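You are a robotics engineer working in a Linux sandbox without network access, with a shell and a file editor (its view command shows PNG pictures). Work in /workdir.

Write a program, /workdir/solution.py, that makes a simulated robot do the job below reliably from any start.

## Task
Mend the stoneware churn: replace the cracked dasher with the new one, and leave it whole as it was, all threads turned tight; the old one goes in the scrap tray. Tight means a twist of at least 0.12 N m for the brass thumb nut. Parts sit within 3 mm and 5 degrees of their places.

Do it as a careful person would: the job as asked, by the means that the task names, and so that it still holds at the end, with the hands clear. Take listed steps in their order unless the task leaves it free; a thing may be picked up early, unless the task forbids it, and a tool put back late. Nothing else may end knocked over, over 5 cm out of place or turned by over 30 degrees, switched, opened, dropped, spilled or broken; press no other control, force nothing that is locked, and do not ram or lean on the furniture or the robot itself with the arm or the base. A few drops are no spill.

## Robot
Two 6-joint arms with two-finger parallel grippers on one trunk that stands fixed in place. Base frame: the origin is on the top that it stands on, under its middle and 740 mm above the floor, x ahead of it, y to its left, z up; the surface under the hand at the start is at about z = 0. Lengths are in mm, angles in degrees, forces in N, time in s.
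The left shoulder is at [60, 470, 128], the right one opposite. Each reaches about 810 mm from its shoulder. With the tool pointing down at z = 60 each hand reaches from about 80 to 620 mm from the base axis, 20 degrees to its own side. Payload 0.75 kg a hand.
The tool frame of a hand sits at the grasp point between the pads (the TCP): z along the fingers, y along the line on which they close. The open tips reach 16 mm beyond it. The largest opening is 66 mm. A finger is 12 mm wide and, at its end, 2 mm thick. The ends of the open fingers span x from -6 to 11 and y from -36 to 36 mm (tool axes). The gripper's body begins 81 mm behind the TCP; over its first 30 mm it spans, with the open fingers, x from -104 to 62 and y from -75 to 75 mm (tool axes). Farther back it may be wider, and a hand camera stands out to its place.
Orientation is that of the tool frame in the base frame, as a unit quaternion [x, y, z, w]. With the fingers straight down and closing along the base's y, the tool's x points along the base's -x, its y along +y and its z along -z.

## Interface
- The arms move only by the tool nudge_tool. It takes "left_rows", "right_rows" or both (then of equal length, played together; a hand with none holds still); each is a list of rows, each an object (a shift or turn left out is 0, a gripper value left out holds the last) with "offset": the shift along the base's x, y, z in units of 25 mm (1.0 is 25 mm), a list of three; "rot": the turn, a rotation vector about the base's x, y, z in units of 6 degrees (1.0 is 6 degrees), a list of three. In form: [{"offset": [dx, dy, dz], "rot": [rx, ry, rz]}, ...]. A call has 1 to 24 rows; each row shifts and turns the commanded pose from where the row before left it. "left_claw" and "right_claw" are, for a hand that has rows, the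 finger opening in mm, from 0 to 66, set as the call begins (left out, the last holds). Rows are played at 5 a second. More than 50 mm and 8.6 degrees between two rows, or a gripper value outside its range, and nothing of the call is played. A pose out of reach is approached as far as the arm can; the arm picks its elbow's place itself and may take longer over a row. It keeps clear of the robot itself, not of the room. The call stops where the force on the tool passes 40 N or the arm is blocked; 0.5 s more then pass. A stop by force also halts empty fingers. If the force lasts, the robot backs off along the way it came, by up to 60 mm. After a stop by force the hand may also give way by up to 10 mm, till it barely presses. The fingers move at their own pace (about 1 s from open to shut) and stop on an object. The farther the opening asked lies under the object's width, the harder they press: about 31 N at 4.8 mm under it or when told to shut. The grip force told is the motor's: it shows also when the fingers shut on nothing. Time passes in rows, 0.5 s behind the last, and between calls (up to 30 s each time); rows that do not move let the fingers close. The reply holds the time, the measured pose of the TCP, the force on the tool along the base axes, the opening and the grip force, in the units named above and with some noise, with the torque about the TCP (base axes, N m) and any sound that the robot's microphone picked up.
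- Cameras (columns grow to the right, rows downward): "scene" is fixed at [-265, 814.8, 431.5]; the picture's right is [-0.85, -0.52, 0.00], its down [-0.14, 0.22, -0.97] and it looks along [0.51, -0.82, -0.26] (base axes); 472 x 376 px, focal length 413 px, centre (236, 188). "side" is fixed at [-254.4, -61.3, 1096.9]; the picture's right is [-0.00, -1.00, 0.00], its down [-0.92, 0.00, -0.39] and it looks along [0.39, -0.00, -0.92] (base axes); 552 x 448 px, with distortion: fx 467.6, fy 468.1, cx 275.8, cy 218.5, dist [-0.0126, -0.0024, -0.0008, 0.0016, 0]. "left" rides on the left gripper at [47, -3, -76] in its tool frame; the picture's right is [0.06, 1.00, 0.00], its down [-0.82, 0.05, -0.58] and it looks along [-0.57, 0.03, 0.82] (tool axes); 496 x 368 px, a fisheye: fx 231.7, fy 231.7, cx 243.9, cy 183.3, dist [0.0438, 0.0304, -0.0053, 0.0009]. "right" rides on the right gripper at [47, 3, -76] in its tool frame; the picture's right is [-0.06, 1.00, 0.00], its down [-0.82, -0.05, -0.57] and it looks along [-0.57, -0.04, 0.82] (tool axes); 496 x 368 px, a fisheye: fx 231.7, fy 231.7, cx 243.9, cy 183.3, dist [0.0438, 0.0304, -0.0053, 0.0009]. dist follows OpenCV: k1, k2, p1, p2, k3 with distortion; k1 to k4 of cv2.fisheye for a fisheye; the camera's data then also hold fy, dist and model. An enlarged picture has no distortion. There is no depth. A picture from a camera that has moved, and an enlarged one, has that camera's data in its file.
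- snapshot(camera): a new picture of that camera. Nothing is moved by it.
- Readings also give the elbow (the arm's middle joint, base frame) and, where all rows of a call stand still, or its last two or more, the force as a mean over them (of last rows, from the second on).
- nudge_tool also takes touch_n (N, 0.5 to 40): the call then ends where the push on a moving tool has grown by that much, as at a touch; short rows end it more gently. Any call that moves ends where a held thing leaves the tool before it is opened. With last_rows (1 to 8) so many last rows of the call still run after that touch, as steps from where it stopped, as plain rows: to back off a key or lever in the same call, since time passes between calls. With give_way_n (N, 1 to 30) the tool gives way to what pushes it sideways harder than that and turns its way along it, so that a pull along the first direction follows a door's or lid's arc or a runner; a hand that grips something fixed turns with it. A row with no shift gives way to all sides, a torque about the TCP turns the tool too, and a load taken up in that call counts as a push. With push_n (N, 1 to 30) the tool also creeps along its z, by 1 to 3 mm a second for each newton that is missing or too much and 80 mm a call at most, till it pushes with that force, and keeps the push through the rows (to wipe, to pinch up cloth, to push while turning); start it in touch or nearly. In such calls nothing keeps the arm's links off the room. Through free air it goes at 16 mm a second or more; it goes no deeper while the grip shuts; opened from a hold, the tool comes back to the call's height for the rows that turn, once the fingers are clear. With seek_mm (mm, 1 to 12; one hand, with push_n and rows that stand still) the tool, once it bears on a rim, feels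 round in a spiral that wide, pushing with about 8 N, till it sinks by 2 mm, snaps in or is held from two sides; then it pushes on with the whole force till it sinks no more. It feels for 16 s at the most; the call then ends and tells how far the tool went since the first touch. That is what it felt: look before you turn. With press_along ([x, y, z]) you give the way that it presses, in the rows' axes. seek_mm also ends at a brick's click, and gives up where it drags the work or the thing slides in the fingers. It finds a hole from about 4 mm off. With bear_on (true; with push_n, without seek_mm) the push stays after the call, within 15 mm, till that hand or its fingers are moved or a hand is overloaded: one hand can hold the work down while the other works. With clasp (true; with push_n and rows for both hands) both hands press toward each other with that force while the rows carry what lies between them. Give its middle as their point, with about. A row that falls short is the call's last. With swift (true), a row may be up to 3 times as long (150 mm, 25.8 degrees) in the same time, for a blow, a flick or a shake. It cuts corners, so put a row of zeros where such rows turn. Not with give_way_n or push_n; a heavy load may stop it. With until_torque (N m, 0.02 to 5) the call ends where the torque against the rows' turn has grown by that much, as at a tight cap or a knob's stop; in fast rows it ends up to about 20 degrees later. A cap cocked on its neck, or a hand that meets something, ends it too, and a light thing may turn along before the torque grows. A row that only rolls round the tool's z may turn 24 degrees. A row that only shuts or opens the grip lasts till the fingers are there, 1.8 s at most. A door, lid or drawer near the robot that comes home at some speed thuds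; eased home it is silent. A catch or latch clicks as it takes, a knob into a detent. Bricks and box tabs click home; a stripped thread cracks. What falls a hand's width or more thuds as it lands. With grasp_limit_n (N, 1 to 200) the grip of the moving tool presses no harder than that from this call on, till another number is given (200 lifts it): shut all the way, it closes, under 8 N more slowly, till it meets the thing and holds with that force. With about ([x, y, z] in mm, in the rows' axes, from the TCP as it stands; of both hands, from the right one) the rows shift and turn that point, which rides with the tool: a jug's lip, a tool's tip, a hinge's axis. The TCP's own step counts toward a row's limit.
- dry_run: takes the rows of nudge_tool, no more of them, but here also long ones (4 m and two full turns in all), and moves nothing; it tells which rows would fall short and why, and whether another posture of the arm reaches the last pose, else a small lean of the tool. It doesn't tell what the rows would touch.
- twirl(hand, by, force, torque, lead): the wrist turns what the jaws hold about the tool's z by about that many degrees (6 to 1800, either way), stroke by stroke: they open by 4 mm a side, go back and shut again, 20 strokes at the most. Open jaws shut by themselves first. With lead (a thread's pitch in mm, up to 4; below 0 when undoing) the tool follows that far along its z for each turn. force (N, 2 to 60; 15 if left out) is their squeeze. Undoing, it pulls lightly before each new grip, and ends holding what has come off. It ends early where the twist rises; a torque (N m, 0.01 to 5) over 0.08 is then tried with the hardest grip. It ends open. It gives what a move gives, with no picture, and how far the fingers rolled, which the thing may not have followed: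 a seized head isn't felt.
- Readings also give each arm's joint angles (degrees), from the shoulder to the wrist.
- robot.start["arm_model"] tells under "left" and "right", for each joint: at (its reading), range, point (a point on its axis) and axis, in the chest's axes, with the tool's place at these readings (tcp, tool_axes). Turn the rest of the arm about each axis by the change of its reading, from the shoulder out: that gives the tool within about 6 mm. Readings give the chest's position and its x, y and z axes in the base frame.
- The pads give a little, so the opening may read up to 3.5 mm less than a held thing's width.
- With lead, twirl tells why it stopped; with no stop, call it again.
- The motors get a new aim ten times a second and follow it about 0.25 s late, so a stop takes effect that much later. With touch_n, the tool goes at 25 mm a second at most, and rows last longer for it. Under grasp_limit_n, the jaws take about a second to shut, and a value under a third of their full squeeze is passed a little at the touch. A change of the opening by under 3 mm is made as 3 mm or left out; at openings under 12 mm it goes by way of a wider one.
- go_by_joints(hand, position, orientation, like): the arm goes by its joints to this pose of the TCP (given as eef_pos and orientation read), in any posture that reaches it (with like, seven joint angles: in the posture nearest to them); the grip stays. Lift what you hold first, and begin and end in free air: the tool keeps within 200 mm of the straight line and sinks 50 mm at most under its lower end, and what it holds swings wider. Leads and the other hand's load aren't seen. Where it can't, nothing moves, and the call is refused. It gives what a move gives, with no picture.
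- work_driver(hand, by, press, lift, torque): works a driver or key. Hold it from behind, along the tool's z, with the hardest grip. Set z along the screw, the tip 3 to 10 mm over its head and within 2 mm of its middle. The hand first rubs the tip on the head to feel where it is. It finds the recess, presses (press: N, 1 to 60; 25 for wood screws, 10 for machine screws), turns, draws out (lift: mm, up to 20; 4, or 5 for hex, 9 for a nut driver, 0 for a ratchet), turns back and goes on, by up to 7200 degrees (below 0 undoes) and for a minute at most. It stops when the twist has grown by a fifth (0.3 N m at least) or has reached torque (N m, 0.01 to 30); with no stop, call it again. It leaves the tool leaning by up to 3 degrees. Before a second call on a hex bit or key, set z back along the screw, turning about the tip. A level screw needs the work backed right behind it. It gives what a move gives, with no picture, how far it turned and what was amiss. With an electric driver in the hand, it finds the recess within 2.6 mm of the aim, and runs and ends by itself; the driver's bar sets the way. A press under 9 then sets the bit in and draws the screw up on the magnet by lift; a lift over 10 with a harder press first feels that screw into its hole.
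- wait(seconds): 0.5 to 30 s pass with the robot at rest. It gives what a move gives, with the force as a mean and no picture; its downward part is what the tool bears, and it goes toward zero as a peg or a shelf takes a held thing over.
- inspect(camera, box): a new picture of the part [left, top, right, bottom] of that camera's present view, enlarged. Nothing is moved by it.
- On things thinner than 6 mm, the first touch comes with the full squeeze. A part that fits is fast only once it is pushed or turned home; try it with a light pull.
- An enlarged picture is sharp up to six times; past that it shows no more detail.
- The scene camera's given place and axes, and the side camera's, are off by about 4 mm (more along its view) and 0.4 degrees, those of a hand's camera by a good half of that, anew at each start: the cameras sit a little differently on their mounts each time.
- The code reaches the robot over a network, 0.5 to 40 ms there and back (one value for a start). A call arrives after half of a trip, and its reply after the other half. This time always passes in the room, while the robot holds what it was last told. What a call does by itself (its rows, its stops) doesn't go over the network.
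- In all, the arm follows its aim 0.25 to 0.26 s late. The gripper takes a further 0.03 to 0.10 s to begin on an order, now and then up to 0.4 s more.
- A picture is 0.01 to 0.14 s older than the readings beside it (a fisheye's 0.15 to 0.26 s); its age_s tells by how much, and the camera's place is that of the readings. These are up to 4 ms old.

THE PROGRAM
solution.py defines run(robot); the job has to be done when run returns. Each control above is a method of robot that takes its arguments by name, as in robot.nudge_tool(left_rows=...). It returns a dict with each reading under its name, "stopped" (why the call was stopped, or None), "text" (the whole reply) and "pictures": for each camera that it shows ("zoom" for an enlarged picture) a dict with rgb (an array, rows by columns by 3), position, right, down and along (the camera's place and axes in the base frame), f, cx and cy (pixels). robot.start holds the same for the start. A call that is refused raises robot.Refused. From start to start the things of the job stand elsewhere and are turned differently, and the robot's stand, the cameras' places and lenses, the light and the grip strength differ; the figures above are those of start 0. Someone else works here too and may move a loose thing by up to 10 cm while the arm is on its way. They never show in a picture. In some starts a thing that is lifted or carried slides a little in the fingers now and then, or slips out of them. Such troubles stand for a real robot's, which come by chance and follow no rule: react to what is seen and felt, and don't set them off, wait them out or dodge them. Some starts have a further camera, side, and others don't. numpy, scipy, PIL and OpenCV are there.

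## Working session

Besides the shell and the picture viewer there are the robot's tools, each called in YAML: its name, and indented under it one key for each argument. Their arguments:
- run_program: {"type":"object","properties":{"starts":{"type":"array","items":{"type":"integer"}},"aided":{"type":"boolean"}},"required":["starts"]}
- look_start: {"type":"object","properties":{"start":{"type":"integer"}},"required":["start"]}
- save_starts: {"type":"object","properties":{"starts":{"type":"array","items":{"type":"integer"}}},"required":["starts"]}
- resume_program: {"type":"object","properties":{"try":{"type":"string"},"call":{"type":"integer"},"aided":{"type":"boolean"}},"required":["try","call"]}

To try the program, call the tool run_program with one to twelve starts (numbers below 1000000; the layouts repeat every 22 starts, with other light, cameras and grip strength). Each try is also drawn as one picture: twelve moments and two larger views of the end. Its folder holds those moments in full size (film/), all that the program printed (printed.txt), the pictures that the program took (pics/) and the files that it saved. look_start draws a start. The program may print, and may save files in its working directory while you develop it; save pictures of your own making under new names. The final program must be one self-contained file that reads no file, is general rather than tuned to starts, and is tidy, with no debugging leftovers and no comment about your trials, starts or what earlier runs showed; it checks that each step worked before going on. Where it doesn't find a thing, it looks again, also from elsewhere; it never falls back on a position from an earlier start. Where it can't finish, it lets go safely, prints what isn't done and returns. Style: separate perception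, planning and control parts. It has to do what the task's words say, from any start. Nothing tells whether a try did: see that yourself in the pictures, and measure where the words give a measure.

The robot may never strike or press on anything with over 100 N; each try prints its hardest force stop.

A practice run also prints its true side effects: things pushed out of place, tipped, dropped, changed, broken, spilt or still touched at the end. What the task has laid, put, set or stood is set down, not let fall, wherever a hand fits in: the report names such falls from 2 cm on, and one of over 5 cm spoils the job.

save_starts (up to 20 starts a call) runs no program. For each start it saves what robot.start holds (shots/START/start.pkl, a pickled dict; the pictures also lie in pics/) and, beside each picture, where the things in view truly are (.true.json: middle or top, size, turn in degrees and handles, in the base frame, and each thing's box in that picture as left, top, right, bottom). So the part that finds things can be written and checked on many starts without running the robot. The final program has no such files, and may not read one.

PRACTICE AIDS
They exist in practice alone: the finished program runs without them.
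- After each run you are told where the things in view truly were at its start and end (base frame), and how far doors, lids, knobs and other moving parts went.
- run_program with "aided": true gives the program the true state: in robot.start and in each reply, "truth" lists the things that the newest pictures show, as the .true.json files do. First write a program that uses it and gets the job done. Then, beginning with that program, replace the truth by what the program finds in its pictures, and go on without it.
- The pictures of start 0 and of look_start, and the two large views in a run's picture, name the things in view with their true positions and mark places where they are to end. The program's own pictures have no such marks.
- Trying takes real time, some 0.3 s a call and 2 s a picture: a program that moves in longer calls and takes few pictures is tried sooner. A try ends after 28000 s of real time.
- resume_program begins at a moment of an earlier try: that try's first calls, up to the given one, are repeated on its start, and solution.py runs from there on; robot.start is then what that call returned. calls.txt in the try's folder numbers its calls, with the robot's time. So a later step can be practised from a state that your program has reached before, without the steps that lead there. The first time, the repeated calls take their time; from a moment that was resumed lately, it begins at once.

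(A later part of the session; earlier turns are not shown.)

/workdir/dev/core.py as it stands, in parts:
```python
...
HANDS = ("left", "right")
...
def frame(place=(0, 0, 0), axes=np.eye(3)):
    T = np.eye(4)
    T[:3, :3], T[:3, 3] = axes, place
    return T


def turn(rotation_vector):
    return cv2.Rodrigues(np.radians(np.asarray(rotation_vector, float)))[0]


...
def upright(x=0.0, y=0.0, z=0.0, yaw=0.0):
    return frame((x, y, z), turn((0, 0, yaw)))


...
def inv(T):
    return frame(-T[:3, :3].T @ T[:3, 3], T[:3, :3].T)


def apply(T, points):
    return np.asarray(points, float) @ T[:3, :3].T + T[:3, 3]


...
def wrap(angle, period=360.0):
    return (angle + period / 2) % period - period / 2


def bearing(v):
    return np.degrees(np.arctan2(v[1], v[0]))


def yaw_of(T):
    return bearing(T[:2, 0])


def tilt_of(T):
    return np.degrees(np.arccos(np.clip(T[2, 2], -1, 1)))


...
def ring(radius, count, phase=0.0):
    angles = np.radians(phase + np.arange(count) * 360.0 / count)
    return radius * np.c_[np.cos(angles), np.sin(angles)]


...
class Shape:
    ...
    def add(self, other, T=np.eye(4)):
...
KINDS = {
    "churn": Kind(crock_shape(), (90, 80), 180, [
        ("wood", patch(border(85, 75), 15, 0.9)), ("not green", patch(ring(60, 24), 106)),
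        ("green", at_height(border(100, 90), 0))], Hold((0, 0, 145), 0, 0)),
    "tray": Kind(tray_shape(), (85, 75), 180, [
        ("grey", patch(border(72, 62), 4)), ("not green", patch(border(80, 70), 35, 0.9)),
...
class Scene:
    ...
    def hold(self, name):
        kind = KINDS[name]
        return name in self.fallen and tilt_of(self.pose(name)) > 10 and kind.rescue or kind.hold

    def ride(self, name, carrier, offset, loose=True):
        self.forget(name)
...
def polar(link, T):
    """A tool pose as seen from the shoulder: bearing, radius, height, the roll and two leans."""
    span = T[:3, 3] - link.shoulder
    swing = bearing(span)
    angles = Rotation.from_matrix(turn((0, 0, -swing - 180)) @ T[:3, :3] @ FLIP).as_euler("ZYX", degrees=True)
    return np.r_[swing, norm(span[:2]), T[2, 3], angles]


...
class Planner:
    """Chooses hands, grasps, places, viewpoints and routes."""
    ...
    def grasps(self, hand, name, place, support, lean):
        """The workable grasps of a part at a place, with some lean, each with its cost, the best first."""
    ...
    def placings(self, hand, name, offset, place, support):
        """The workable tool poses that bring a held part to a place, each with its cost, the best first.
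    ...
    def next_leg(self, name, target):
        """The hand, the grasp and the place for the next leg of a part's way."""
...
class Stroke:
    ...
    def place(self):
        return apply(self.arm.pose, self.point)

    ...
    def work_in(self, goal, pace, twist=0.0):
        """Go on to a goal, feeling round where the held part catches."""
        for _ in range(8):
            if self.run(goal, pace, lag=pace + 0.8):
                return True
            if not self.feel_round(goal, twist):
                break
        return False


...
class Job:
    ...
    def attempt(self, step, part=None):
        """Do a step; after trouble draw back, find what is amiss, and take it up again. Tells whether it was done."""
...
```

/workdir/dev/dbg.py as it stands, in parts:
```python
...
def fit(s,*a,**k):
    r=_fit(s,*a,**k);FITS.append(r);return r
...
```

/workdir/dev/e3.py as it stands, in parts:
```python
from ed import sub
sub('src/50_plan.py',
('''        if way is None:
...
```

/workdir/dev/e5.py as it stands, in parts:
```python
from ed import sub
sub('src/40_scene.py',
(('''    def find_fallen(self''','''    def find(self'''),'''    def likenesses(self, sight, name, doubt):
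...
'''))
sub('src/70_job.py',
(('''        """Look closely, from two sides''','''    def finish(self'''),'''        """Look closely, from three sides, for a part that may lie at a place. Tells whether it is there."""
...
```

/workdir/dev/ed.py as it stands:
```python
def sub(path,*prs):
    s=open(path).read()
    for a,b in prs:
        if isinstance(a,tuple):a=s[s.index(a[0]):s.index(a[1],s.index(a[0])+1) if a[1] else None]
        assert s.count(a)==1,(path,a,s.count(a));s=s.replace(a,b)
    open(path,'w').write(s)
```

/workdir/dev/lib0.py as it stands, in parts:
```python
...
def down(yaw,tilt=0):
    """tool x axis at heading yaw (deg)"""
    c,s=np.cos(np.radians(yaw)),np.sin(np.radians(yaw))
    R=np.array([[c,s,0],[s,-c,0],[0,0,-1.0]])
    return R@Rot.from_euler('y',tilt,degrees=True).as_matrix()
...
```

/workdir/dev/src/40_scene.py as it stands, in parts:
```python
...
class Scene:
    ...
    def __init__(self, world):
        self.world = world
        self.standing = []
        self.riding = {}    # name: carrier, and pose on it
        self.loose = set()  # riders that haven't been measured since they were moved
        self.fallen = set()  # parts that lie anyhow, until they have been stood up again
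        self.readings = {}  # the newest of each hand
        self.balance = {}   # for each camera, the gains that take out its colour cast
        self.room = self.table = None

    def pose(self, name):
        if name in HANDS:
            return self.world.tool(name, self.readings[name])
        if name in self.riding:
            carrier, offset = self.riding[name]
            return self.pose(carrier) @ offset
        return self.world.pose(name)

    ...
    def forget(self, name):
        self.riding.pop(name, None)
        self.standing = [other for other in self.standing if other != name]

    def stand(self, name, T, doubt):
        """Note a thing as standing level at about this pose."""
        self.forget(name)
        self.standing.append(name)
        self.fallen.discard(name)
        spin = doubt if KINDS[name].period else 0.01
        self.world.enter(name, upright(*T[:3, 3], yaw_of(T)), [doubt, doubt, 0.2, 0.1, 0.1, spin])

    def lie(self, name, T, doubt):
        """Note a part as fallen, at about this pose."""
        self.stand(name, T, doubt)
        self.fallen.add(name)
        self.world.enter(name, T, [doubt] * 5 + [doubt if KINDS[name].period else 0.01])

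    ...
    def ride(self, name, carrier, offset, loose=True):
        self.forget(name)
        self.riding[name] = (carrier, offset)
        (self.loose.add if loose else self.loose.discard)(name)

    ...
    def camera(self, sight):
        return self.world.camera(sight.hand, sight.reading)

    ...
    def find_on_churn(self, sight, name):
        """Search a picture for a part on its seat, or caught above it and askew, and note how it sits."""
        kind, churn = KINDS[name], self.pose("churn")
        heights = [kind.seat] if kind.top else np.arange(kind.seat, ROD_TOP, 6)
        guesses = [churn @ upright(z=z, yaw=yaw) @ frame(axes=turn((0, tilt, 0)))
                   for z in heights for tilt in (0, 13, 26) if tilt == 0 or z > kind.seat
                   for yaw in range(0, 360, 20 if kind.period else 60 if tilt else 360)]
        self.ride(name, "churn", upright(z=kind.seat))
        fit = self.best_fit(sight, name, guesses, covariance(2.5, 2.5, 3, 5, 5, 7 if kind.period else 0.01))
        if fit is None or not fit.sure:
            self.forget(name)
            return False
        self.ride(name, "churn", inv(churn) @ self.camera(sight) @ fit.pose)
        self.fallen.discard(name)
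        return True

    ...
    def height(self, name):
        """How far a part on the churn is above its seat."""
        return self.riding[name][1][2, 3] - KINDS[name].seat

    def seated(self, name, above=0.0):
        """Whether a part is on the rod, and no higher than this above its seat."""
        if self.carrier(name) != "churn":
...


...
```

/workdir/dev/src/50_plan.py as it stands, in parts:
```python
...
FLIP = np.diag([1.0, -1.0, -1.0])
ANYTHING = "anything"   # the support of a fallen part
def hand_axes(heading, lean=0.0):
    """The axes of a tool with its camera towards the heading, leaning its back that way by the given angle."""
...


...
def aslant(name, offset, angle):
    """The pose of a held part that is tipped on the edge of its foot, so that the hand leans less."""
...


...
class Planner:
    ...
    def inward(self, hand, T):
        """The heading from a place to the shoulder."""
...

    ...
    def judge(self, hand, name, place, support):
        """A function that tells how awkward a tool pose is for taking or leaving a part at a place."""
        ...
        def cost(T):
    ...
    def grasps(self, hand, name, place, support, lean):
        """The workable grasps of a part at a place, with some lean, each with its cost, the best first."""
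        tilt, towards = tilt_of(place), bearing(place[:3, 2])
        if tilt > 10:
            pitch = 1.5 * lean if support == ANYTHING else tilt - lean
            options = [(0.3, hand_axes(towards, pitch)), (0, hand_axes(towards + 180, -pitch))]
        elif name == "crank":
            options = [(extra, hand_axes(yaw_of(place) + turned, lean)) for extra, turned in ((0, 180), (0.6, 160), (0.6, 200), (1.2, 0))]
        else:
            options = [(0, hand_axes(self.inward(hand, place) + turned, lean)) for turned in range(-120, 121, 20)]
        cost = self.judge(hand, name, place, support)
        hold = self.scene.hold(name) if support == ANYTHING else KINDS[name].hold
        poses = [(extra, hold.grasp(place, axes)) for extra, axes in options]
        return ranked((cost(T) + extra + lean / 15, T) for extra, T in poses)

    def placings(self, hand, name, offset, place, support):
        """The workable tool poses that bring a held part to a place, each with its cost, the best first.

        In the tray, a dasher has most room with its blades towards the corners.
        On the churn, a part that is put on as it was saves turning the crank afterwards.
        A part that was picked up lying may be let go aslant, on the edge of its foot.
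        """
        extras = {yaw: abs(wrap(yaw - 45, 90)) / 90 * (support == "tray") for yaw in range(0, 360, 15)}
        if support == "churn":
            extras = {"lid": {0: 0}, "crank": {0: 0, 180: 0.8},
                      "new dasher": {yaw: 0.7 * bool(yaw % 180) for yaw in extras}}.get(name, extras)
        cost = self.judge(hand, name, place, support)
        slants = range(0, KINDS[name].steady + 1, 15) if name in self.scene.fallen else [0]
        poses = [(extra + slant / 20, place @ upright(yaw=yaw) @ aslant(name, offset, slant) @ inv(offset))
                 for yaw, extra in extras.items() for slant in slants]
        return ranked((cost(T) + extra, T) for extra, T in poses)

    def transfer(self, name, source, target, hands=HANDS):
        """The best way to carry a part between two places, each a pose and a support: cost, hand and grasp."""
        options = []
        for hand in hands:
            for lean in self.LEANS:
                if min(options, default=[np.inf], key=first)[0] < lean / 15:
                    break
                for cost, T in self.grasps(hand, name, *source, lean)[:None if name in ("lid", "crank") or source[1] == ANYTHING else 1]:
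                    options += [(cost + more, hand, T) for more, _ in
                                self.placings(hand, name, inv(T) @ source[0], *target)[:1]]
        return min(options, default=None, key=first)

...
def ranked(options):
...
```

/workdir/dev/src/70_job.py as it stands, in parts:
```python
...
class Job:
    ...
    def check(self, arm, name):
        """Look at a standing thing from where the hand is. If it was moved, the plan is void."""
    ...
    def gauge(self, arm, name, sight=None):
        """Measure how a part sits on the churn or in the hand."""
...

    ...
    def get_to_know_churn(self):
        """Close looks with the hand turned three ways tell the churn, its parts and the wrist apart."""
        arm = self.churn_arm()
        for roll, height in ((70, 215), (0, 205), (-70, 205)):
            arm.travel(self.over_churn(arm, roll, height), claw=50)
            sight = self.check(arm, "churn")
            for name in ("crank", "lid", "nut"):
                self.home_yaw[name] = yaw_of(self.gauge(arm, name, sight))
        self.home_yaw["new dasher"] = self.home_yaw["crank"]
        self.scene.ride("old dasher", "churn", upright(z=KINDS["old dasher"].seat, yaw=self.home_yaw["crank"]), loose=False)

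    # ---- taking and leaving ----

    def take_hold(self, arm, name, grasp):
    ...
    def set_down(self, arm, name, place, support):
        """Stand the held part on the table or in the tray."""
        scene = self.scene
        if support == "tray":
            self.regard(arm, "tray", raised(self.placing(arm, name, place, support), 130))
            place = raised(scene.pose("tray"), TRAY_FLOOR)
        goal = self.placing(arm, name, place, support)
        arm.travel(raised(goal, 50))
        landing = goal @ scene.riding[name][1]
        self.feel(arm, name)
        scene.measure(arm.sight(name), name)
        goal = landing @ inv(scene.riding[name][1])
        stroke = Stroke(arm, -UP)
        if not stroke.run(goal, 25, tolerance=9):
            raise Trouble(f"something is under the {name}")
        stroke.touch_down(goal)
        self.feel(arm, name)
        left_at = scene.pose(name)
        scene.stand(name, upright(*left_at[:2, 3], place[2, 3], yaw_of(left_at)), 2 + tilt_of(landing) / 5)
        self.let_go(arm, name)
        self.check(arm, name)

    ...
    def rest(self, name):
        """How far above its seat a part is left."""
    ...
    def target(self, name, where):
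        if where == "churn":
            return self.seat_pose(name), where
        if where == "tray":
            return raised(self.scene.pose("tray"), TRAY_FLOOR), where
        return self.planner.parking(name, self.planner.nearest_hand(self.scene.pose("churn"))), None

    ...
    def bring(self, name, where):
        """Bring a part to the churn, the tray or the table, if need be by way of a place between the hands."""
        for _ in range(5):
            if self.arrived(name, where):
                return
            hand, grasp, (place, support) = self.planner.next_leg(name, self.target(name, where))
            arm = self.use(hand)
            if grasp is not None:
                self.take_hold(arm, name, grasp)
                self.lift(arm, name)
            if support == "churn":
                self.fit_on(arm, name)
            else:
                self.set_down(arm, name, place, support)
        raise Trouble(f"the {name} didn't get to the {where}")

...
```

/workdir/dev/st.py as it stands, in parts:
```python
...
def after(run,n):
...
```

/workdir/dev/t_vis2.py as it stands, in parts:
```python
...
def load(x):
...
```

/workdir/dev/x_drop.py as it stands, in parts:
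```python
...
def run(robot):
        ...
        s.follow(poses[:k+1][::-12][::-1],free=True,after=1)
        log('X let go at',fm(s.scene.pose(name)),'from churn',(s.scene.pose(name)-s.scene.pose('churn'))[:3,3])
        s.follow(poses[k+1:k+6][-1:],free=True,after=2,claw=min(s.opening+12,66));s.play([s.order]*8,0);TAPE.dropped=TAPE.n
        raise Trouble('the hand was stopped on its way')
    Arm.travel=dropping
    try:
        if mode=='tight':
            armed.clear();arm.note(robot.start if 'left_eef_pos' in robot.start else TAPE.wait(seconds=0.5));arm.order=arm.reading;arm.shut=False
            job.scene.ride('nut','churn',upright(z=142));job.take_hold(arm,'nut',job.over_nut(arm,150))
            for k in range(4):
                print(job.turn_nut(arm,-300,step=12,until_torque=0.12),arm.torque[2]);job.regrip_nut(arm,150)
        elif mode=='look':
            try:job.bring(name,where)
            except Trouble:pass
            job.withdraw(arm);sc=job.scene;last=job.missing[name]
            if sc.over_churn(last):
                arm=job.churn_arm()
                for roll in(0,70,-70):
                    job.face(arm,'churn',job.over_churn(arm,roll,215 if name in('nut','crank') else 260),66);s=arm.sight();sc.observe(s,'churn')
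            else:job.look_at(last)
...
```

```bash
cd /workdir/dev; python - <<'E'
from ed import sub
sub('src/40_scene.py',
("""        self.readings = {}  # the newest""","""        self.inverted = set()  # those of them that look upright, but are known to be upside down
        self.readings = {}  # the newest"""),
("""        self.riding.pop(name, None)
        self.standing = [other for other in self.standing if other != name]
""","""        self.riding.pop(name, None)
        self.standing = [other for other in self.standing if other != name]
"""),
("""        self.fallen.discard(name)
        spin = doubt""","""        self.fallen.discard(name)
        self.inverted.discard(name)
        spin = doubt"""),
)
sub('src/50_plan.py',
(("        tilt, towards = tilt_of(place), bearing(place[:3, 2])","        cost = self.judge(hand, name, place, support)\n        hold ="),
"""        tilt, towards, headings = tilt_of(place), bearing(place[:3, 2]), self.inward(hand, place) + np.arange(-120, 121, 20)
        if tilt > 10:
            pitch = 2 * lean if support == ANYTHING else tilt - lean
            options = [(0.3, hand_axes(towards, pitch)), (0, hand_axes(towards + 180, -pitch))]
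        elif name == "crank":
            options = [(extra, hand_axes(yaw_of(place) + turned, lean)) for extra, turned in ((0, 180), (0.6, 160), (0.6, 200), (1.2, 0))]
        else:
            pitches = {lean, -2 * lean} if support == ANYTHING else {lean}
            options = [(0.3 * (pitch > 0 and support == ANYTHING), hand_axes(heading, pitch)) for heading, pitch in product(headings, pitches)]
"""),
("""        A part that was picked up lying may be let go aslant, on the edge of its foot.
""","""        A part that was picked up lying may be let go aslant, on the edge of its foot; one that is upside down is laid on its side.
"""),
("""        slants = range(0, KINDS[name].steady + 1, 15) if name in self.scene.fallen else [0]
        poses = [(extra + slant / 20, place""","""        slants = range(0, KINDS[name].steady + 1, 15) if name in self.scene.fallen else [0]
        slants = [90] if name in self.scene.inverted else slants
        poses = [(extra + (slant - slants[0]) / 20, place"""),
("""[:None if name in ("lid", "crank") or source[1] == ANYTHING else 1]:""","""[:4 if source[1] == ANYTHING else None if name in ("lid", "crank") else 1]:"""),
)
sub('src/70_job.py',
("""        scene.stand(name, upright(*left_at[:2, 3], place[2, 3], yaw_of(left_at)), 2 + tilt_of(landing) / 5)
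""","""        if name in scene.inverted:
            scene.lie(name, left_at @ frame(KINDS[name].middle, FLIP) @ frame(-KINDS[name].middle), 3)
        else:
            scene.stand(name, upright(*left_at[:2, 3], place[2, 3], yaw_of(left_at)), 2 + tilt_of(landing) / 5)
"""),
("""        self.check(arm, "churn")
        self.gauge(arm, name)

    def target""","""        self.check(arm, "churn")
        self.gauge(arm, name)
        if scene.height(name) < rest - 3.5:
            print(f"The {name} slides down past its thread: it is upside down.")
            scene.fallen.add(name)
            scene.inverted.add(name)

    def target"""),
("""        if where == "churn":
            return scene.seated(name, self.rest(name))
        return name in scene.standing and name not in scene.fallen and (where""","""        if name in scene.fallen:
            return False
        if where == "churn":
            return scene.seated(name, self.rest(name))
        return name in scene.standing and (where"""),
("for _ in range(5):\n            if self.arrived","for _ in range(8):\n            if self.arrived"),
)
E
grep -n "fallen" src/*.py | cut -c1-170; sed -n 1,75p src/30_estimate.py
```

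```text
src/40_scene.py:26:        self.fallen = set()  # parts that lie anyhow, until they have been stood up again
src/40_scene.py:57:        self.fallen.discard(name)
src/40_scene.py:63:        """Note a part as fallen, at about this pose."""
src/40_scene.py:65:        self.fallen.add(name)
src/40_scene.py:70:        return name in self.fallen and tilt_of(self.pose(name)) > 10 and kind.rescue or kind.hold
src/40_scene.py:228:        """Where a fallen part may be, by its colour: on the table or, less likely, on the churn's board or on its top."""
src/40_scene.py:280:        self.fallen.discard(name)
src/40_scene.py:294:    def find_fallen(self, sights, name):
src/40_scene.py:345:                or name not in self.fallen and self.find(sight, name))
src/50_plan.py:6:ANYTHING = "anything"   # the support of a fallen part
src/50_plan.py:158:        slants = range(0, KINDS[name].steady + 1, 15) if name in self.scene.fallen else [0]
src/50_plan.py:205:            return self.transfer(name, (self.scene.pose(name), ANYTHING if name in self.scene.fallen else hand), target)
src/50_plan.py:221:        """The hand, the grasp and the place with which a fallen part is best stood on the table."""
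src/50_plan.py:236:        if name in self.scene.fallen:
src/50_plan.py:244:            self.scene.fallen.add(name)
src/70_job.py:147:            turned = upright(yaw=yaw_of(T @ inv(planned)) if name in ("crank", *scene.fallen) else 0)
src/70_job.py:270:            scene.fallen.add(name)
src/70_job.py:282:        if name in scene.fallen:
src/70_job.py:467:        """Find a part that may have fallen: back on the rod, or lying in any way."""
src/70_job.py:493:        return scene.find_fallen(sights, name)
# ============================================================================
# Perception: where the hands and the things truly are
# ============================================================================

class Linkage:
    """The joints of one arm, found in closed form from the pose of its tool."""

    def __init__(self, start, hand):
        model = start["arm_model"][hand]
        chest = frame(start["chest position"], np.array(start["chest axes"], float).T)
        points = apply(chest, list(model["point"]) + [model["tcp"]])
        self.shoulder = points[1]
        self.upper, self.fore, self.hand = norm(np.diff(points[1::2], axis=0))

    def wrist(self, T):
        return T[:3, 3] - self.hand * T[:3, 2]

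    def joints(self, T):
        """A point on each joint's axis, and the axes."""
        wrist = self.wrist(T)
        span = wrist - self.shoulder
        length = min(norm(span), self.upper + self.fore - 1)
        across = unit(np.cross(UP, span))
        along = (length ** 2 + self.upper ** 2 - self.fore ** 2) / (2 * length)
        elbow = self.shoulder + along * unit(span) + np.sqrt(self.upper ** 2 - along ** 2) * np.cross(unit(span), across)
        fore = unit(wrist - elbow)
        return ([self.shoulder, self.shoulder, elbow, wrist, wrist, wrist],
                [UP, across, across, fore, unit(np.cross(fore, T[:3, 2])), T[:3, 2]])

    def angles(self, T):
        """The angles of the joints, each from some zero."""
        points, (_, across, _, fore, hinge, along) = self.joints(T)
        upper = points[2] - points[1]
        turns = (((0, 1, 0), across, UP), (UP, upper, across), (upper, fore, across),
                 (across, hinge, fore), (fore, along, hinge), (hinge, T[:3, 1], along))
        return np.degrees([np.arctan2(np.cross(a, b) @ axis, np.dot(a, b)) for a, b, axis in turns])

    def slack(self, T):
        """The middle and half the width of the range by which an order may lead each joint without moving it."""
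        out = norm((self.wrist(T) - self.shoulder)[:2])
        return np.array([[0, (185 - out) / 220, -0.25, 0, 0, 0], [0.25, 0.2 + out / 420, 0.45, 0.3, 0.4, 0]])

    def stretch(self, T):
        """The share of the arm's length that a pose needs. The sag takes up some of it."""
        return norm(self.wrist(T) - self.shoulder + 18 * UP) / (self.upper + self.fore)

    def strain(self, T):
        """How awkward a pose is for the arm; infinite if it is out of range."""
        span, stretch = self.wrist(T) - self.shoulder, self.stretch(T)
        if stretch > 0.985 or norm(span) < 190 or norm(span[:2]) < 125:
            return np.inf
        _, (_, across, _, fore, hinge, along) = self.joints(T)
        pitch, twist, roll = np.degrees(np.arccos(np.clip([fore @ along, across @ hinge, hinge @ T[:3, 1]], -1, 1)))
        if not 24 < pitch < 120 or twist > 75 or roll > 163:
            return np.inf
        return max(stretch - 0.9, 0) * 12 + twist / 60 + (roll / 180) ** 2

    def bent(self, T, offsets):
        """Where the tool is if the joints are off their readings by these angles."""
        result = np.eye(4)
        for point, axis, offset in zip(*self.joints(T), offsets):
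            axes = turn(axis * offset)
            result = result @ frame(point - axes @ point, axes)
        return result @ T


class World:
    """A Kalman filter over the errors of both arms and the poses of the things that stand about.

    Each arm has six joint offsets, a shift of its readings, and the pose of its camera on the tool.
    Each thing has a pose. All are kept as changes to a reference.
    """
    ARM_DOUBT = [1.5, 1.5, 1.5, 2.0, 2.0, 4.0, 4.0, 2.0, 1.0]
    MOUNT_DOUBT = [0.25, 0.25, 0.4, 0.15, 0.15, 0.15]
```

```bash
cd /workdir/dev; export OMP_NUM_THREADS=1 OPENBLAS_NUM_THREADS=1; python - <<'E'
from ed import sub
sub('src/40_scene.py',("""        self.ride(name, "churn", inv(churn) @ self.camera(sight) @ fit.pose)
        self.fallen.discard(name)
""","""        self.ride(name, "churn", inv(churn) @ self.camera(sight) @ fit.pose)
        self.fallen -= {name} - self.inverted
"""))
sub('x_drop.py',(("""            job.scene.ride('nut','churn',upright(z=142));job.take_hold""","        elif mode=='look'"),"""            job.scene.ride('nut','churn',upright(z=142));job.scene.fallen.add('nut');job.scene.inverted.add('nut')
            print(job.attempt(job.tighten_nut,'nut'))
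"""))
E
python build.py dbg.py tape.py x_drop.py; printf 'tight 84 3 0\n' > drop_queue.txt
cat > t_flip.py <<'E'
from st import *
import time,core
np.set_printoptions(precision=0,suppress=True,linewidth=200)
for run in sorted(os.listdir('states')):
    run=run[:-4];S=pickle.load(open(f'states/{run}.pkl','rb'))
    n=next(k for k in sorted(x for x in S if isinstance(x,int)) if k>45)
    sc=after(run,n);pl=core.Planner(sc);sc.ride('nut','churn',upright(z=142));sc.fallen.add('nut');sc.inverted.add('nut');t0=time.time()
    try:
        hand,g,(place,sup)=pl.next_leg('nut',None);off=inv(g)@sc.pose('nut');T=pl.placings(hand,'nut',off,place,sup)[0][1]
        print(run,hand,polar(pl.links[hand],g),'->',polar(pl.links[hand],T),'%.0fs'%(time.time()-t0),end=' ')
        m=KINDS['nut'].middle;sc.lie('nut',T@off@frame(m,FLIP)@frame(-m),3);t0=time.time()
        hand,g,(place,sup)=pl.next_leg('nut',None);off=inv(g)@sc.pose('nut');T=pl.placings(hand,'nut',off,place,sup)[0][1]
        print('|',hand,polar(pl.links[hand],g),'->',polar(pl.links[hand],T),'slant %.0f'%tilt_of(T@off),'%.0fs'%(time.time()-t0))
    except core.Trouble as e:print(run,e)
E
ls states; python t_flip.py
```

```text
021_start15.pkl
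021_start5.pkl
022_start31.pkl
022_start37.pkl
023_start23.pkl
023_start26.pkl
024_start24.pkl
024_start27.pkl
025_start42.pkl
025_start49.pkl
026_start32.pkl
026_start33.pkl
026_start35.pkl
026_start45.pkl
027_start47.pkl
021_start15 right [ 68. 394. 158. -59. -40.  -0.] -> [ 46. 279.  23. 132.  50.   0.] 3s | right [ 46. 276.  23. -49.  20.   0.] -> [ 45. 288.  18.   3. -40.   0.] slant 30 3s
021_start5 no hand can stand the nut up
022_start31 no hand can stand the nut up
022_start37 right [ 68. 393. 158. -59. -40.  -0.] -> [ 46. 279.  23. 132.  50.   0.] 3s | right [ 46. 276.  23. -49.  20.   0.] -> [ 45. 288.  18.   3. -40.   0.] slant 30 4s
023_start23 right [ 76. 573. 158. 119. -40.   0.] -> [ 61. 665.  23.  20.  50.   0.] 9s | left [-47. 471.  22. 129. -20.   0.] -> [-60. 643.  21.  -6.  40.  -0.] slant 30 3s
023_start26 no hand can stand the nut up
024_start24 no hand can stand the nut up
024_start27 no hand can stand the nut up
025_start42 right [  77.  563.  158. -119.  -40.    0.] -> [ 93. 726.  23. -15.  50.  -0.] 12s 025_start42 no hand can stand the nut up
025_start49 no hand can stand the nut up
026_start32 right [  74.  571.  158. -119.  -40.    0.] -> [ 91. 725.  23.  11.  50.  -0.] 9s | left [ -95.  211.   23. -163.    0.    0.] -> [-96. 222.  22. 128.  45.   0.] slant 45 2s
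026_start33 left [-64. 328. 158.  39. -40.   0.] -> [-104.  315.   23.  125.   50.   -0.] 4s | left [-103.  312.   23.  -55.   20.    0.] -> [-112.  220.   18.   -0.  -40.    0.] slant 30 3s
026_start35 left [-64. 400. 158.  59. -40.  -0.] -> [ -37.  320.   23. -121.   50.   -0.] 5s | left [-38. 318.  23.  60.  20.   0.] -> [-31. 238.  18.  -6. -40.   0.] slant 30 4s
026_start45 right [ 75. 585. 158. 119. -40.   0.] -> [ 62. 683.  23.  18.  50.   0.] 11s | left [-46. 459.  23. -54.  20.   0.] -> [-42. 302.  18.   7. -40.   0.] slant 30 4s
027_start47 right [  72.  535.  158. -119.  -40.    0.] -> [ 55. 504.  23.  89.  50.  -0.] 7s | right [ 55. 504.  23. -92.  20.   0.] -> [ 30. 441.  22.   7. -25.  -0.] slant 45 1s
```

```bash
cd /workdir/dev; export OMP_NUM_THREADS=1 OPENBLAS_NUM_THREADS=1; cat > t_flip2.py <<'E'
from st import *
import time,core
np.set_printoptions(precision=0,suppress=True,linewidth=200)
for run in ('021_start5','022_start31','023_start26','024_start24','024_start27','025_start49'):
    S=pickle.load(open(f'states/{run}.pkl','rb'))
    n=next(k for k in sorted(x for x in S if isinstance(x,int)) if k>45)
    sc=after(run,n);pl=core.Planner(sc);sc.ride('nut','churn',upright(z=142));sc.fallen.add('nut');sc.inverted.add('nut');t0=time.time()
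    print(run,sc.pose('nut')[:3,3])
    for hand in HANDS:
        for lean in pl.LEANS:
            G=pl.grasps(hand,'nut',sc.pose('nut'),core.ANYTHING,lean)
            if G:print('  ',hand,lean,[(round(float(c),1),*polar(pl.links[hand],T)[[3,4]].round().astype(int).tolist()) for c,T in G][:7])
E
python t_flip2.py
```

```text
021_start5 [256.   8. 142.]
   left 0 [(1.0, 0, 0), (1.0, 20, 0), (1.0, -20, 0), (1.0, 40, 0), (1.0, -40, 0), (1.1, -60, 0), (1.1, 60, 0)]
   left 10 [(1.3, 0, 10), (1.4, -20, 10), (1.4, 20, 10), (1.6, -40, 10), (1.6, 119, -20), (1.6, 40, 10), (1.6, -119, -20)]
   left 20 [(1.8, 0, 20), (1.9, -20, 20), (2.0, 20, 20), (2.1, -40, 20), (2.1, 40, 20), (2.4, -60, 20), (2.4, 60, 20)]
   left 30 [(2.5, 0, 30), (2.8, -20, 30), (2.8, 20, 30), (3.0, -40, 30), (3.0, 40, 30), (3.1, -60, 30), (3.2, 60, 30)]
   right 10 [(1.6, 0, 10), (1.7, -20, 10), (1.7, 20, 10), (1.9, -40, 10), (1.9, 40, 10), (1.9, 119, -20), (1.9, -119, -20)]
   right 20 [(1.9, 0, 20), (2.1, -20, 20), (2.1, 20, 20), (2.2, -40, 20), (2.2, 40, 20), (2.5, 119, -40), (2.5, -119, -40)]
   right 30 [(2.6, 0, 30), (2.9, -20, 30), (2.9, 20, 30), (3.1, -40, 30), (3.1, 40, 30), (3.2, -60, 30), (3.2, 60, 30)]
022_start31 [208.   9. 142.]
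   left 0 [(0.7, 0, 0), (0.7, -20, 0), (0.7, 20, 0), (0.7, 40, 0), (0.7, -40, 0), (0.8, -60, 0), (0.8, 60, 0)]
   left 10 [(1.1, 0, 10), (1.2, -20, 10), (1.2, 20, 10), (1.3, -40, 10), (1.3, 40, 10), (1.5, 119, -20), (1.5, -119, -20)]
   left 20 [(1.8, 0, 20), (2.0, 20, 20), (2.0, -20, 20), (2.1, -40, 20), (2.1, 40, 20), (2.3, -60, 20), (2.3, 60, 20)]
   left 30 [(2.5, 0, 30), (2.8, -20, 30), (2.8, 20, 30), (3.0, -40, 30), (3.0, 40, 30), (3.2, -60, 30), (3.2, 60, 30)]
   right 0 [(1.0, 0, 0), (1.0, -20, 0), (1.0, 20, 0), (1.0, -40, 0), (1.0, 40, 0), (1.1, -60, 0), (1.1, 60, 0)]
   right 10 [(1.3, 0, 10), (1.5, -20, 10), (1.5, 20, 10), (1.6, 119, -20), (1.6, -40, 10), (1.7, 40, 10), (1.7, -119, -20)]
   right 20 [(1.9, 0, 20), (2.1, -20, 20), (2.1, 20, 20), (2.2, -40, 20), (2.3, 40, 20), (2.4, -60, 20), (2.4, 60, 20)]
   right 30 [(2.6, 0, 30), (2.9, -20, 30), (2.9, 20, 30), (3.1, -40, 30), (3.1, 40, 30), (3.2, -60, 30), (3.2, 60, 30)]
023_start26 [180. -13. 142.]
   left 0 [(0.9, 0, 0), (0.9, 20, 0), (0.9, -20, 0), (1.0, 40, 0), (1.0, -40, 0), (1.0, -60, 0), (1.0, 60, 0)]
   left 10 [(1.2, 0, 10), (1.3, -20, 10), (1.3, 20, 10), (1.5, -40, 10), (1.5, 119, -20), (1.6, 40, 10), (1.6, -119, -20)]
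   left 20 [(1.8, 0, 20), (2.0, -20, 20), (2.0, 20, 20), (2.1, -40, 20), (2.1, 40, 20), (2.3, -60, 20), (2.3, 60, 20)]
   left 30 [(2.5, 0, 30), (2.8, -20, 30), (2.8, 20, 30), (3.0, -40, 30), (3.0, 40, 30), (3.1, -60, 30), (3.2, 60, 30)]
   right 0 [(0.5, 0, 0), (0.5, -20, 0), (0.5, 20, 0), (0.5, 40, 0), (0.5, -40, 0), (0.6, 60, 0), (0.6, -60, 0)]
   right 10 [(1.2, 0, 10), (1.2, 20, 10), (1.3, -20, 10), (1.3, 40, 10), (1.4, -40, 10), (1.4, 60, 10), (1.5, -60, 10)]
   right 20 [(1.9, 0, 20), (2.1, -20, 20), (2.1, 20, 20), (2.2, 40, 20), (2.3, -40, 20), (2.3, 60, 20), (2.3, -60, 20)]
   right 30 [(2.6, 0, 30), (2.9, 20, 30), (2.9, -20, 30), (3.1, 40, 30), (3.1, -40, 30), (3.2, 61, 30), (3.2, -61, 30)]
024_start24 [180.  65. 142.]
   left 0 [(0.1, 0, 0), (0.2, -20, 0), (0.2, 20, 0), (0.2, 40, 0), (0.2, -40, 0), (0.3, 60, 0), (0.3, -60, 0)]
   left 10 [(1.1, 0, 10), (1.2, 20, 10), (1.2, -20, 10), (1.2, -59, -20), (1.3, 59, -20), (1.3, 40, 10), (1.3, -40, 10)]
   left 20 [(1.8, 0, 20), (2.0, 20, 20), (2.0, -20, 20), (2.1, 40, 20), (2.2, -40, 20), (2.3, 60, 20), (2.3, -60, 20)]
   left 30 [(2.5, 0, 30), (2.8, 20, 30), (2.8, -20, 30), (3.0, 40, 30), (3.1, -40, 30), (3.2, 61, 30), (3.2, -61, 30)]
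   right 10 [(2.1, 0, 10), (2.2, -20, 10), (2.2, 20, 10), (2.5, 119, -20), (2.5, -119, -20)]
   right 20 [(2.1, 0, 20), (2.3, -20, 20), (2.3, 20, 20), (2.7, -40, 20), (2.8, 40, 20), (2.8, -119, -40), (3.1, -60, 20)]
   right 30 [(2.5, 0, 30), (2.7, -20, 30), (2.8, 20, 30), (3.0, -40, 30), (3.0, 40, 30), (3.6, -60, 30), (3.7, -119, -60)]
024_start27 [256.   8. 142.]
   left 0 [(1.0, 0, 0), (1.0, -20, 0), (1.0, 20, 0), (1.0, -40, 0), (1.0, 40, 0), (1.1, -60, 0), (1.1, 60, 0)]
   left 10 [(1.3, 0, 10), (1.4, -20, 10), (1.4, 20, 10), (1.6, -40, 10), (1.6, 119, -20), (1.6, 40, 10), (1.6, -119, -20)]
   left 20 [(1.8, 0, 20), (1.9, -20, 20), (2.0, 20, 20), (2.1, -40, 20), (2.1, 40, 20), (2.4, -60, 20), (2.4, 60, 20)]
   left 30 [(2.5, 0, 30), (2.8, -20, 30), (2.8, 20, 30), (3.0, -40, 30), (3.0, 40, 30), (3.1, -60, 30), (3.2, 60, 30)]
   right 10 [(1.6, 0, 10), (1.7, -20, 10), (1.7, 20, 10), (1.9, -40, 10), (1.9, 40, 10), (1.9, 119, -20), (1.9, -119, -20)]
   right 20 [(1.9, 0, 20), (2.1, -20, 20), (2.1, 20, 20), (2.2, -40, 20), (2.2, 40, 20), (2.5, 119, -40), (2.5, -119, -40)]
   right 30 [(2.6, 0, 30), (2.9, -20, 30), (2.9, 20, 30), (3.1, -40, 30), (3.1, 40, 30), (3.2, -60, 30), (3.2, 60, 30)]
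025_start49 [257.   9. 142.]
   left 0 [(1.0, 0, 0), (1.0, 20, 0), (1.0, -20, 0), (1.0, 40, 0), (1.0, -40, 0), (1.0, -60, 0), (1.1, 60, 0)]
   left 10 [(1.3, 0, 10), (1.4, -20, 10), (1.4, 20, 10), (1.6, -40, 10), (1.6, 119, -20), (1.6, 40, 10), (1.6, -119, -20)]
   left 20 [(1.8, 0, 20), (1.9, -20, 20), (2.0, 20, 20), (2.1, -40, 20), (2.1, 40, 20), (2.4, -60, 20), (2.4, 60, 20)]
   left 30 [(2.5, 0, 30), (2.8, -20, 30), (2.8, 20, 30), (3.0, -40, 30), (3.0, 40, 30), (3.1, -60, 30), (3.2, 60, 30)]
   right 10 [(1.6, 0, 10), (1.7, -20, 10), (1.7, 20, 10), (1.9, -40, 10), (1.9, 40, 10), (1.9, 119, -20), (1.9, -119, -20)]
   right 20 [(1.9, 0, 20), (2.1, -20, 20), (2.1, 20, 20), (2.3, -40, 20), (2.3, 40, 20), (2.5, 119, -40), (2.5, -119, -40)]
   right 30 [(2.6, 0, 30), (2.9, -20, 30), (2.9, 20, 30), (3.1, -40, 30), (3.1, 40, 30), (3.2, -60, 30), (3.2, 60, 30)]
```

```bash
cd /workdir/dev; export OMP_NUM_THREADS=1 OPENBLAS_NUM_THREADS=1; python - <<'E'
from ed import sub
sub('src/50_plan.py',
(("        tilt, towards, headings = tilt_of","        cost = self.judge(hand, name, place, support)\n        hold ="),
"""        tilt, towards, inward = tilt_of(place), bearing(place[:3, 2]), self.inward(hand, place)
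        if tilt > 10:
            pitch = 2 * lean if support == ANYTHING else tilt - lean
            options = [(0.3, hand_axes(towards, pitch)), (0, hand_axes(towards + 180, -pitch))]
        elif name == "crank":
            options = [(extra, hand_axes(yaw_of(place) + turned, lean)) for extra, turned in ((0, 180), (0.6, 160), (0.6, 200), (1.2, 0))]
        elif support == ANYTHING:
            options = [(0.3 * (pitch > 0), hand_axes(inward + turned, pitch))
                       for turned in range(-150, 151, 30) for pitch in {2 * lean, -2 * lean}]
        else:
            options = [(0, hand_axes(inward + turned, lean)) for turned in range(-120, 121, 20)]
"""),
("slants = [90] if name in","slants = (90, 75) if name in"),
("(extra + (slant - slants[0]) / 20,","(extra + abs(slant - slants[0]) / 20,"),
("""[:4 if source[1] == ANYTHING else None if name in ("lid", "crank") else 1]:""","""[:None if name in ("lid", "crank") or source[1] == ANYTHING else 1]:"""),
)
sub('src/70_job.py',
("""            scene.lie(name, left_at @ frame(KINDS[name].middle, FLIP) @ frame(-KINDS[name].middle), 3)
""","""            kind = KINDS[name]
            on_side = upright(*apply(left_at, kind.middle)[:2], kind.hold.width / 2, bearing(left_at[:3, 2]))
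            scene.lie(name, on_side @ frame(axes=turn((0, -90, 0))) @ frame(-kind.middle), 4)
"""))
E
python build.py dbg.py tape.py x_drop.py
sed -i "s/sc.lie('nut',T@off@frame(m,FLIP)@frame(-m),3)/L=T@off;sc.lie('nut',upright(*apply(L,m)[:2],13,bearing(L[:3,2]))@frame(axes=turn((0,-90,0)))@frame(-m),3)/; s/polar(pl.links\[hand\],T),'%.0fs'/polar(pl.links[hand],T),'%.0f'%tilt_of(T@off),'%.0fs'/" t_flip.py; python t_flip.py
```

```text
021_start15 right [ 69. 382. 160.  -0.  40.  -0.] -> [ 27. 284.  24.   1. -35.   0.] 75 19s 021_start15 no hand can stand the nut up
021_start5 left [-67. 495. 160.   0.  40.  -0.] -> [-61. 222.  24.   0. -35.  -0.] 75 22s 021_start5 no hand can stand the nut up
022_start31 left [-72. 478. 160.   0.  40.  -0.] -> [-43. 341.  24.  -4. -35.  -0.] 75 18s 022_start31 no hand can stand the nut up
022_start37 right [ 69. 381. 160.  -0.  40.  -0.] -> [ 96. 217.  24.   6. -35.   0.] 75 17s 022_start37 no hand can stand the nut up
023_start23 left [-68. 404. 160.   0.  40.  -0.] -> [-55. 201.  24.  38. -35.  -0.] 75 24s | left [ -56.  196.   23. -141.    0.    0.] -> [ -53.  201.   22. -127.   45.    0.] slant 45 1s
023_start26 left [-76. 491. 160.   0.  40.  -0.] -> [-65. 318.  24.  33. -35.  -0.] 75 21s | left [-66. 313.  23.  34.  20.   0.] -> [-63. 318.  18.  18. -40.   0.] slant 30 3s
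024_start24 left [-73. 416. 160.  -0.  40.  -0.] -> [-97. 252.  24. -45. -35.   0.] 75 22s | left [-97. 248.  23. -45.  20.   0.] -> [-99. 267.  18. -36. -40.   0.] slant 30 2s
024_start27 left [-67. 495. 160.   0.  40.  -0.] -> [-61. 222.  24.  -0. -35.  -0.] 75 22s 024_start27 no hand can stand the nut up
025_start42 left [-73. 395. 160.   0.  40.  -0.] -> [-101.  220.   24.   -1.  -35.   -0.] 75 25s 025_start42 no hand can stand the nut up
025_start49 left [-67. 494. 160.   0.  40.  -0.] -> [-61. 222.  24.   0. -35.  -0.] 75 20s 025_start49 no hand can stand the nut up
026_start32 left [-69. 406. 160.   0.  40.  -0.] -> [-96. 217.  24.  -5. -35.  -0.] 75 20s 026_start32 no hand can stand the nut up
026_start33 left [-65. 313. 160.   0.  40.  -0.] -> [-112.  231.   24.    3.  -35.   -0.] 75 21s 026_start33 no hand can stand the nut up
026_start35 left [-65. 388. 160.   0.  40.   0.] -> [-26. 239.  24.   3. -35.  -0.] 75 19s 026_start35 no hand can stand the nut up
026_start45 left [-67. 398. 160.   0.  40.  -0.] -> [-29. 266.  24.  -2. -35.  -0.] 75 20s 026_start45 no hand can stand the nut up
027_start47 left [-70. 445. 160.   0.  40.  -0.] -> [-97. 253.  24. -37. -35.  -0.] 75 17s | left [-96. 249.  23. -38.  20.  -0.] -> [-99. 267.  18. -36. -40.   0.] slant 30 2s
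```

```bash
cd /workdir/dev; export OMP_NUM_THREADS=1 OPENBLAS_NUM_THREADS=1; cat > t_flip2.py <<'E'
from st import *
import time,core
np.set_printoptions(precision=0,suppress=True,linewidth=200)
run='022_start31'
S=pickle.load(open(f'states/{run}.pkl','rb'))
n=next(k for k in sorted(x for x in S if isinstance(x,int)) if k>45)
sc=after(run,n);pl=core.Planner(sc);m=KINDS['nut'].middle;link=pl.links['left'];p=link.shoulder[:2]+ring(341,1,-43)[0]
for b in range(0,360,30):
    sc.lie('nut',upright(*p,13,137+b)@frame(axes=turn((0,90,0)))@frame(-m),3);print('top faces inward +',b)
    for lean in pl.LEANS:
        G=pl.grasps('left','nut',sc.pose('nut'),core.ANYTHING,lean)
        for c,T in G:
            P=pl.placings('left','nut',inv(T)@sc.pose('nut'),upright(*p),None)
            print('    %.1f'%c,polar(link,T)[3:5],[(round(float(c2),1),*polar(link,U)[3:5].round().astype(int).tolist()) for c2,U in P[:1]],end='')
    print()
E
python t_flip2.py
```

```text
top faces inward + 0
    0.5 [0. 0.] []
top faces inward + 30
    0.6 [30.  0.] []    0.9 [-150.    0.] [(3.9, -137, 45)]    1.7 [30. 20.] [(2.4, -2, -40)]    1.8 [-150.  -20.] [(3.0, -137, 40)]
top faces inward + 60
    0.7 [59.  0.] []    0.7 [-120.    0.] [(3.9, -137, 45)]    1.6 [-120.  -20.] [(3.0, -137, 40)]    2.0 [60. 20.] [(2.4, -2, -40)]    3.2 [-119.  -40.] [(2.0, 13, 20)]    3.5 [60. 40.] [(1.8, -2, -20)]
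top faces inward + 90
    0.5 [-90.   0.] [(3.9, -137, 45)]    0.8 [89.  0.] []    1.6 [-90. -20.] [(3.0, -137, 40)]    2.0 [90. 20.] [(2.4, -2, -40)]    3.6 [90. 40.] [(1.8, -2, -20)]
top faces inward + 120
    0.4 [-60.   0.] [(3.9, -137, 45)]    1.0 [119.   0.] []    1.4 [-60. -20.] [(3.0, -137, 40)]    2.1 [120.  20.] [(2.4, -2, -40)]    3.5 [120.  40.] [(1.8, -2, -20)]
top faces inward + 150
    0.3 [-30.   0.] [(3.9, -137, 45)]    1.2 [150.   0.] []    1.1 [-30. -20.] [(3.0, -137, 40)]    2.2 [150.  20.] [(2.4, -2, -40)]    2.5 [-30. -40.] [(2.0, 13, 20)]    3.1 [150.  40.] [(1.8, -2, -20)]
top faces inward + 180
    0.2 [0. 0.] [(3.9, -137, 45)]    0.9 [  0. -20.] [(3.0, -137, 40)]    2.1 [  0. -40.] [(2.0, 13, 20)]
top faces inward + 210
    0.3 [30.  0.] [(3.9, -137, 45)]    1.2 [-150.    0.] []    1.1 [ 30. -20.] [(3.0, -137, 40)]    2.2 [-150.   20.] [(2.4, -2, -40)]    2.4 [ 30. -40.] [(2.0, 13, 20)]    3.0 [-150.   40.] [(1.8, -2, -20)]
top faces inward + 240
    0.4 [60.  0.] [(3.9, -137, 45)]    1.0 [-119.    0.] []    1.3 [ 60. -20.] [(3.0, -137, 40)]    2.1 [-120.   20.] [(2.4, -2, -40)]    2.6 [ 59. -40.] [(2.0, 13, 20)]    3.1 [-120.   40.] [(1.8, -2, -20)]
top faces inward + 270
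    0.5 [90.  0.] [(3.9, -137, 45)]    0.8 [-89.   0.] []    1.4 [ 90. -20.] [(3.0, -137, 40)]    2.0 [-90.  20.] [(2.4, -2, -40)]    2.9 [ 89. -40.] [(2.0, 13, 20)]    3.2 [-90.  40.] [(1.8, -2, -20)]
top faces inward + 300
    0.7 [-59.   0.] []    0.7 [120.   0.] [(3.9, -137, 45)]    1.6 [120. -20.] [(3.0, -137, 40)]    1.9 [-60.  20.] [(2.4, -2, -40)]    3.2 [119. -40.] [(2.0, 13, 20)]    3.5 [-60.  40.] [(1.8, -2, -20)]
top faces inward + 330
    0.6 [-30.   0.] []    0.9 [150.   0.] [(3.9, -137, 45)]    1.7 [-30.  20.] [(2.4, -2, -40)]    1.8 [150. -20.] [(3.0, -137, 40)]
```

```bash
cd /workdir/dev; export OMP_NUM_THREADS=1 OPENBLAS_NUM_THREADS=1; python - <<'E'
from ed import sub
sub('src/50_plan.py',
(("        A part that was picked up lying may be let go aslant","        extras = {yaw: abs(wrap(yaw - 45"),
'''        A part that was picked up lying may be let go aslant, on the edge of its foot.
        One that is upside down is first laid on its side, best with its axis across the arm.
        """
'''),
(("        slants = range(0, KINDS[name].steady","    def transfer("),
'''        slants = range(0, KINDS[name].steady + 1, 15) if name in self.scene.fallen else [0]
        slants = (90, 75) if name in self.scene.inverted else slants
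        along = ring(1.5 * (name in self.scene.inverted), 1, self.inward(hand, place))[0]
        poses = [(extra + abs(slant - slants[0]) / 20, place @ upright(yaw=yaw) @ aslant(name, offset, slant))
                 for yaw, extra in extras.items() for slant in slants]
        return ranked((cost(T @ inv(offset)) + extra + abs(along @ T[:2, 2]), T @ inv(offset)) for extra, T in poses)

'''))
E
python build.py dbg.py tape.py x_drop.py; python t_flip.py
```

```text
021_start15 right [ 69. 382. 160.  -0.  40.  -0.] -> [ 94. 241.  24.  83. -35.   0.] 75 17s | right [ 92. 240.  22. -94. -20.   0.] -> [  95.  242.   21. -140.   40.   -0.] slant 30 3s
021_start5 left [-67. 495. 160.   0.  40.  -0.] -> [-70. 307.  24. -81. -35.  -0.] 75 21s | left [-69. 306.  23.  98.   0.   0.] -> [-71. 298.  22. 131.  45.  -0.] slant 45 6s
022_start31 left [-72. 478. 160.   0.  40.  -0.] -> [-56. 351.  24.  85. -35.  -0.] 75 22s | left [-57. 350.  23. -94.   0.   0.] -> [ -56.  361.   22. -124.   45.    0.] slant 45 3s
022_start37 right [ 69. 381. 160.  -0.  40.  -0.] -> [ 62. 199.  24. -79. -35.   0.] 75 27s | right [ 63. 198.  23.  99.   0.   0.] -> [ 61. 206.  22. 119.  45.   0.] slant 45 5s
023_start23 left [-68. 404. 160.   0.  40.  -0.] -> [-48. 283.  24.  91. -35.  -0.] 75 20s | left [-49. 284.  23.  92.  20.   0.] -> [-45. 288.  18.  -0. -40.  -0.] slant 30 2s
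023_start26 left [-76. 491. 160.   0.  40.  -0.] -> [-70. 306.  24. -82. -35.  -0.] 75 25s | left [-68. 305.  22.  96. -20.   0.] -> [ -70.  298.   21. -125.   40.    0.] slant 30 6s
024_start24 left [-73. 416. 160.  -0.  40.  -0.] -> [-66. 234.  24.  89. -35.   0.] 75 31s | left [-68. 234.  23. -89.   0.   0.] -> [ -65.  242.   22. -115.   45.   -0.] slant 45 6s
024_start27 left [-67. 495. 160.   0.  40.  -0.] -> [-70. 307.  24. -81. -35.  -0.] 75 31s | left [-69. 306.  23.  98.   0.   0.] -> [-71. 298.  22. 131.  45.  -0.] slant 45 7s
025_start42 left [-73. 395. 160.   0.  40.  -0.] -> [-78. 210.  24. -85. -35.  -0.] 75 22s | left [-76. 209.  23.  93.   0.   0.] -> [-79. 205.  22. 124.  45.   0.] slant 45 4s
025_start49 left [-67. 494. 160.   0.  40.  -0.] -> [-70. 307.  24. -81. -35.  -0.] 75 18s | left [-69. 306.  23.  98.   0.   0.] -> [-71. 298.  22. 131.  45.  -0.] slant 45 4s
026_start32 left [-69. 406. 160.   0.  40.  -0.] -> [-45. 243.  24.  79. -35.  -0.] 75 24s | left [-47. 242.  22. -99. -20.   0.] -> [ -41.  242.   21. -139.   40.   -0.] slant 30 5s
026_start33 left [-65. 313. 160.   0.  40.  -0.] -> [-89. 183.  24. -80. -35.  -0.] 75 19s | left [-87. 182.  23.  99.   0.   0.] -> [-90. 181.  22. 120.  45.  -0.] slant 45 2s
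026_start35 left [-65. 388. 160.   0.  40.   0.] -> [-48. 229.  24.  85. -35.  -0.] 75 24s | left [-50. 228.  22. -93. -20.  -0.] -> [ -45.  228.   21. -135.   40.    0.] slant 30 5s
026_start45 left [-67. 398. 160.   0.  40.  -0.] -> [-48. 259.  24.  77. -35.  -0.] 75 24s | left [ -49.  258.   23. -102.    0.    0.] -> [ -48.  270.   22. -132.   45.    0.] slant 45 5s
027_start47 left [-70. 445. 160.   0.  40.  -0.] -> [-64. 262.  24.  80. -35.  -0.] 75 22s | left [-65. 261.  23. -99.   0.   0.] -> [ -61.  252.   22. -134.   45.   -0.] slant 45 3s
```

resume_program:
  try: "061_start47"
  call: 172
  aided: true

```text
start 47: the program ran to its end; ended at 533 s after 156 calls; force stops 0; side effects: none; picture: runs/063_start47/film.png
truly, at the start (base frame, mm): stoneware churn middle [216.0, 49.0, 77.0], turned -130.0 degrees; new dasher middle [81.0, -260.0, 56.0], turned 62.0 degrees; wooden churn lid middle [216.0, 49.0, 114.0], turned -130.0 degrees; red churn crank middle [199.0, 28.0, 149.0], turned -130.0 degrees; brass thumb nut middle [216.0, 49.0, 148.0], turned -130.0 degrees; crock scrap top [272.0, -216.0, 4.0], turned -77.0 degrees; scrap tray middle [272.0, -216.0, 18.0], turned -77.0 degrees; leaflet middle [495.0, 211.0, 133.0], turned -99.0 degrees
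truly, at the end (base frame, mm): stoneware churn middle [208.0, 51.0, 77.0], turned -135.0 degrees; new dasher middle [81.0, -260.0, 56.0], turned 62.0 degrees; wooden churn lid middle [208.0, 51.0, 114.0], turned -135.0 degrees; red churn crank middle [189.0, 33.0, 149.0], turned -138.0 degrees; brass thumb nut middle [208.0, 51.0, 148.0], turned 28.0 degrees; crock scrap top [272.0, -216.0, 4.0], turned -77.0 degrees; scrap tray middle [272.0, -216.0, 18.0], turned -77.0 degrees; leaflet middle [495.0, 211.0, 133.0], turned -99.0 degrees
True
```

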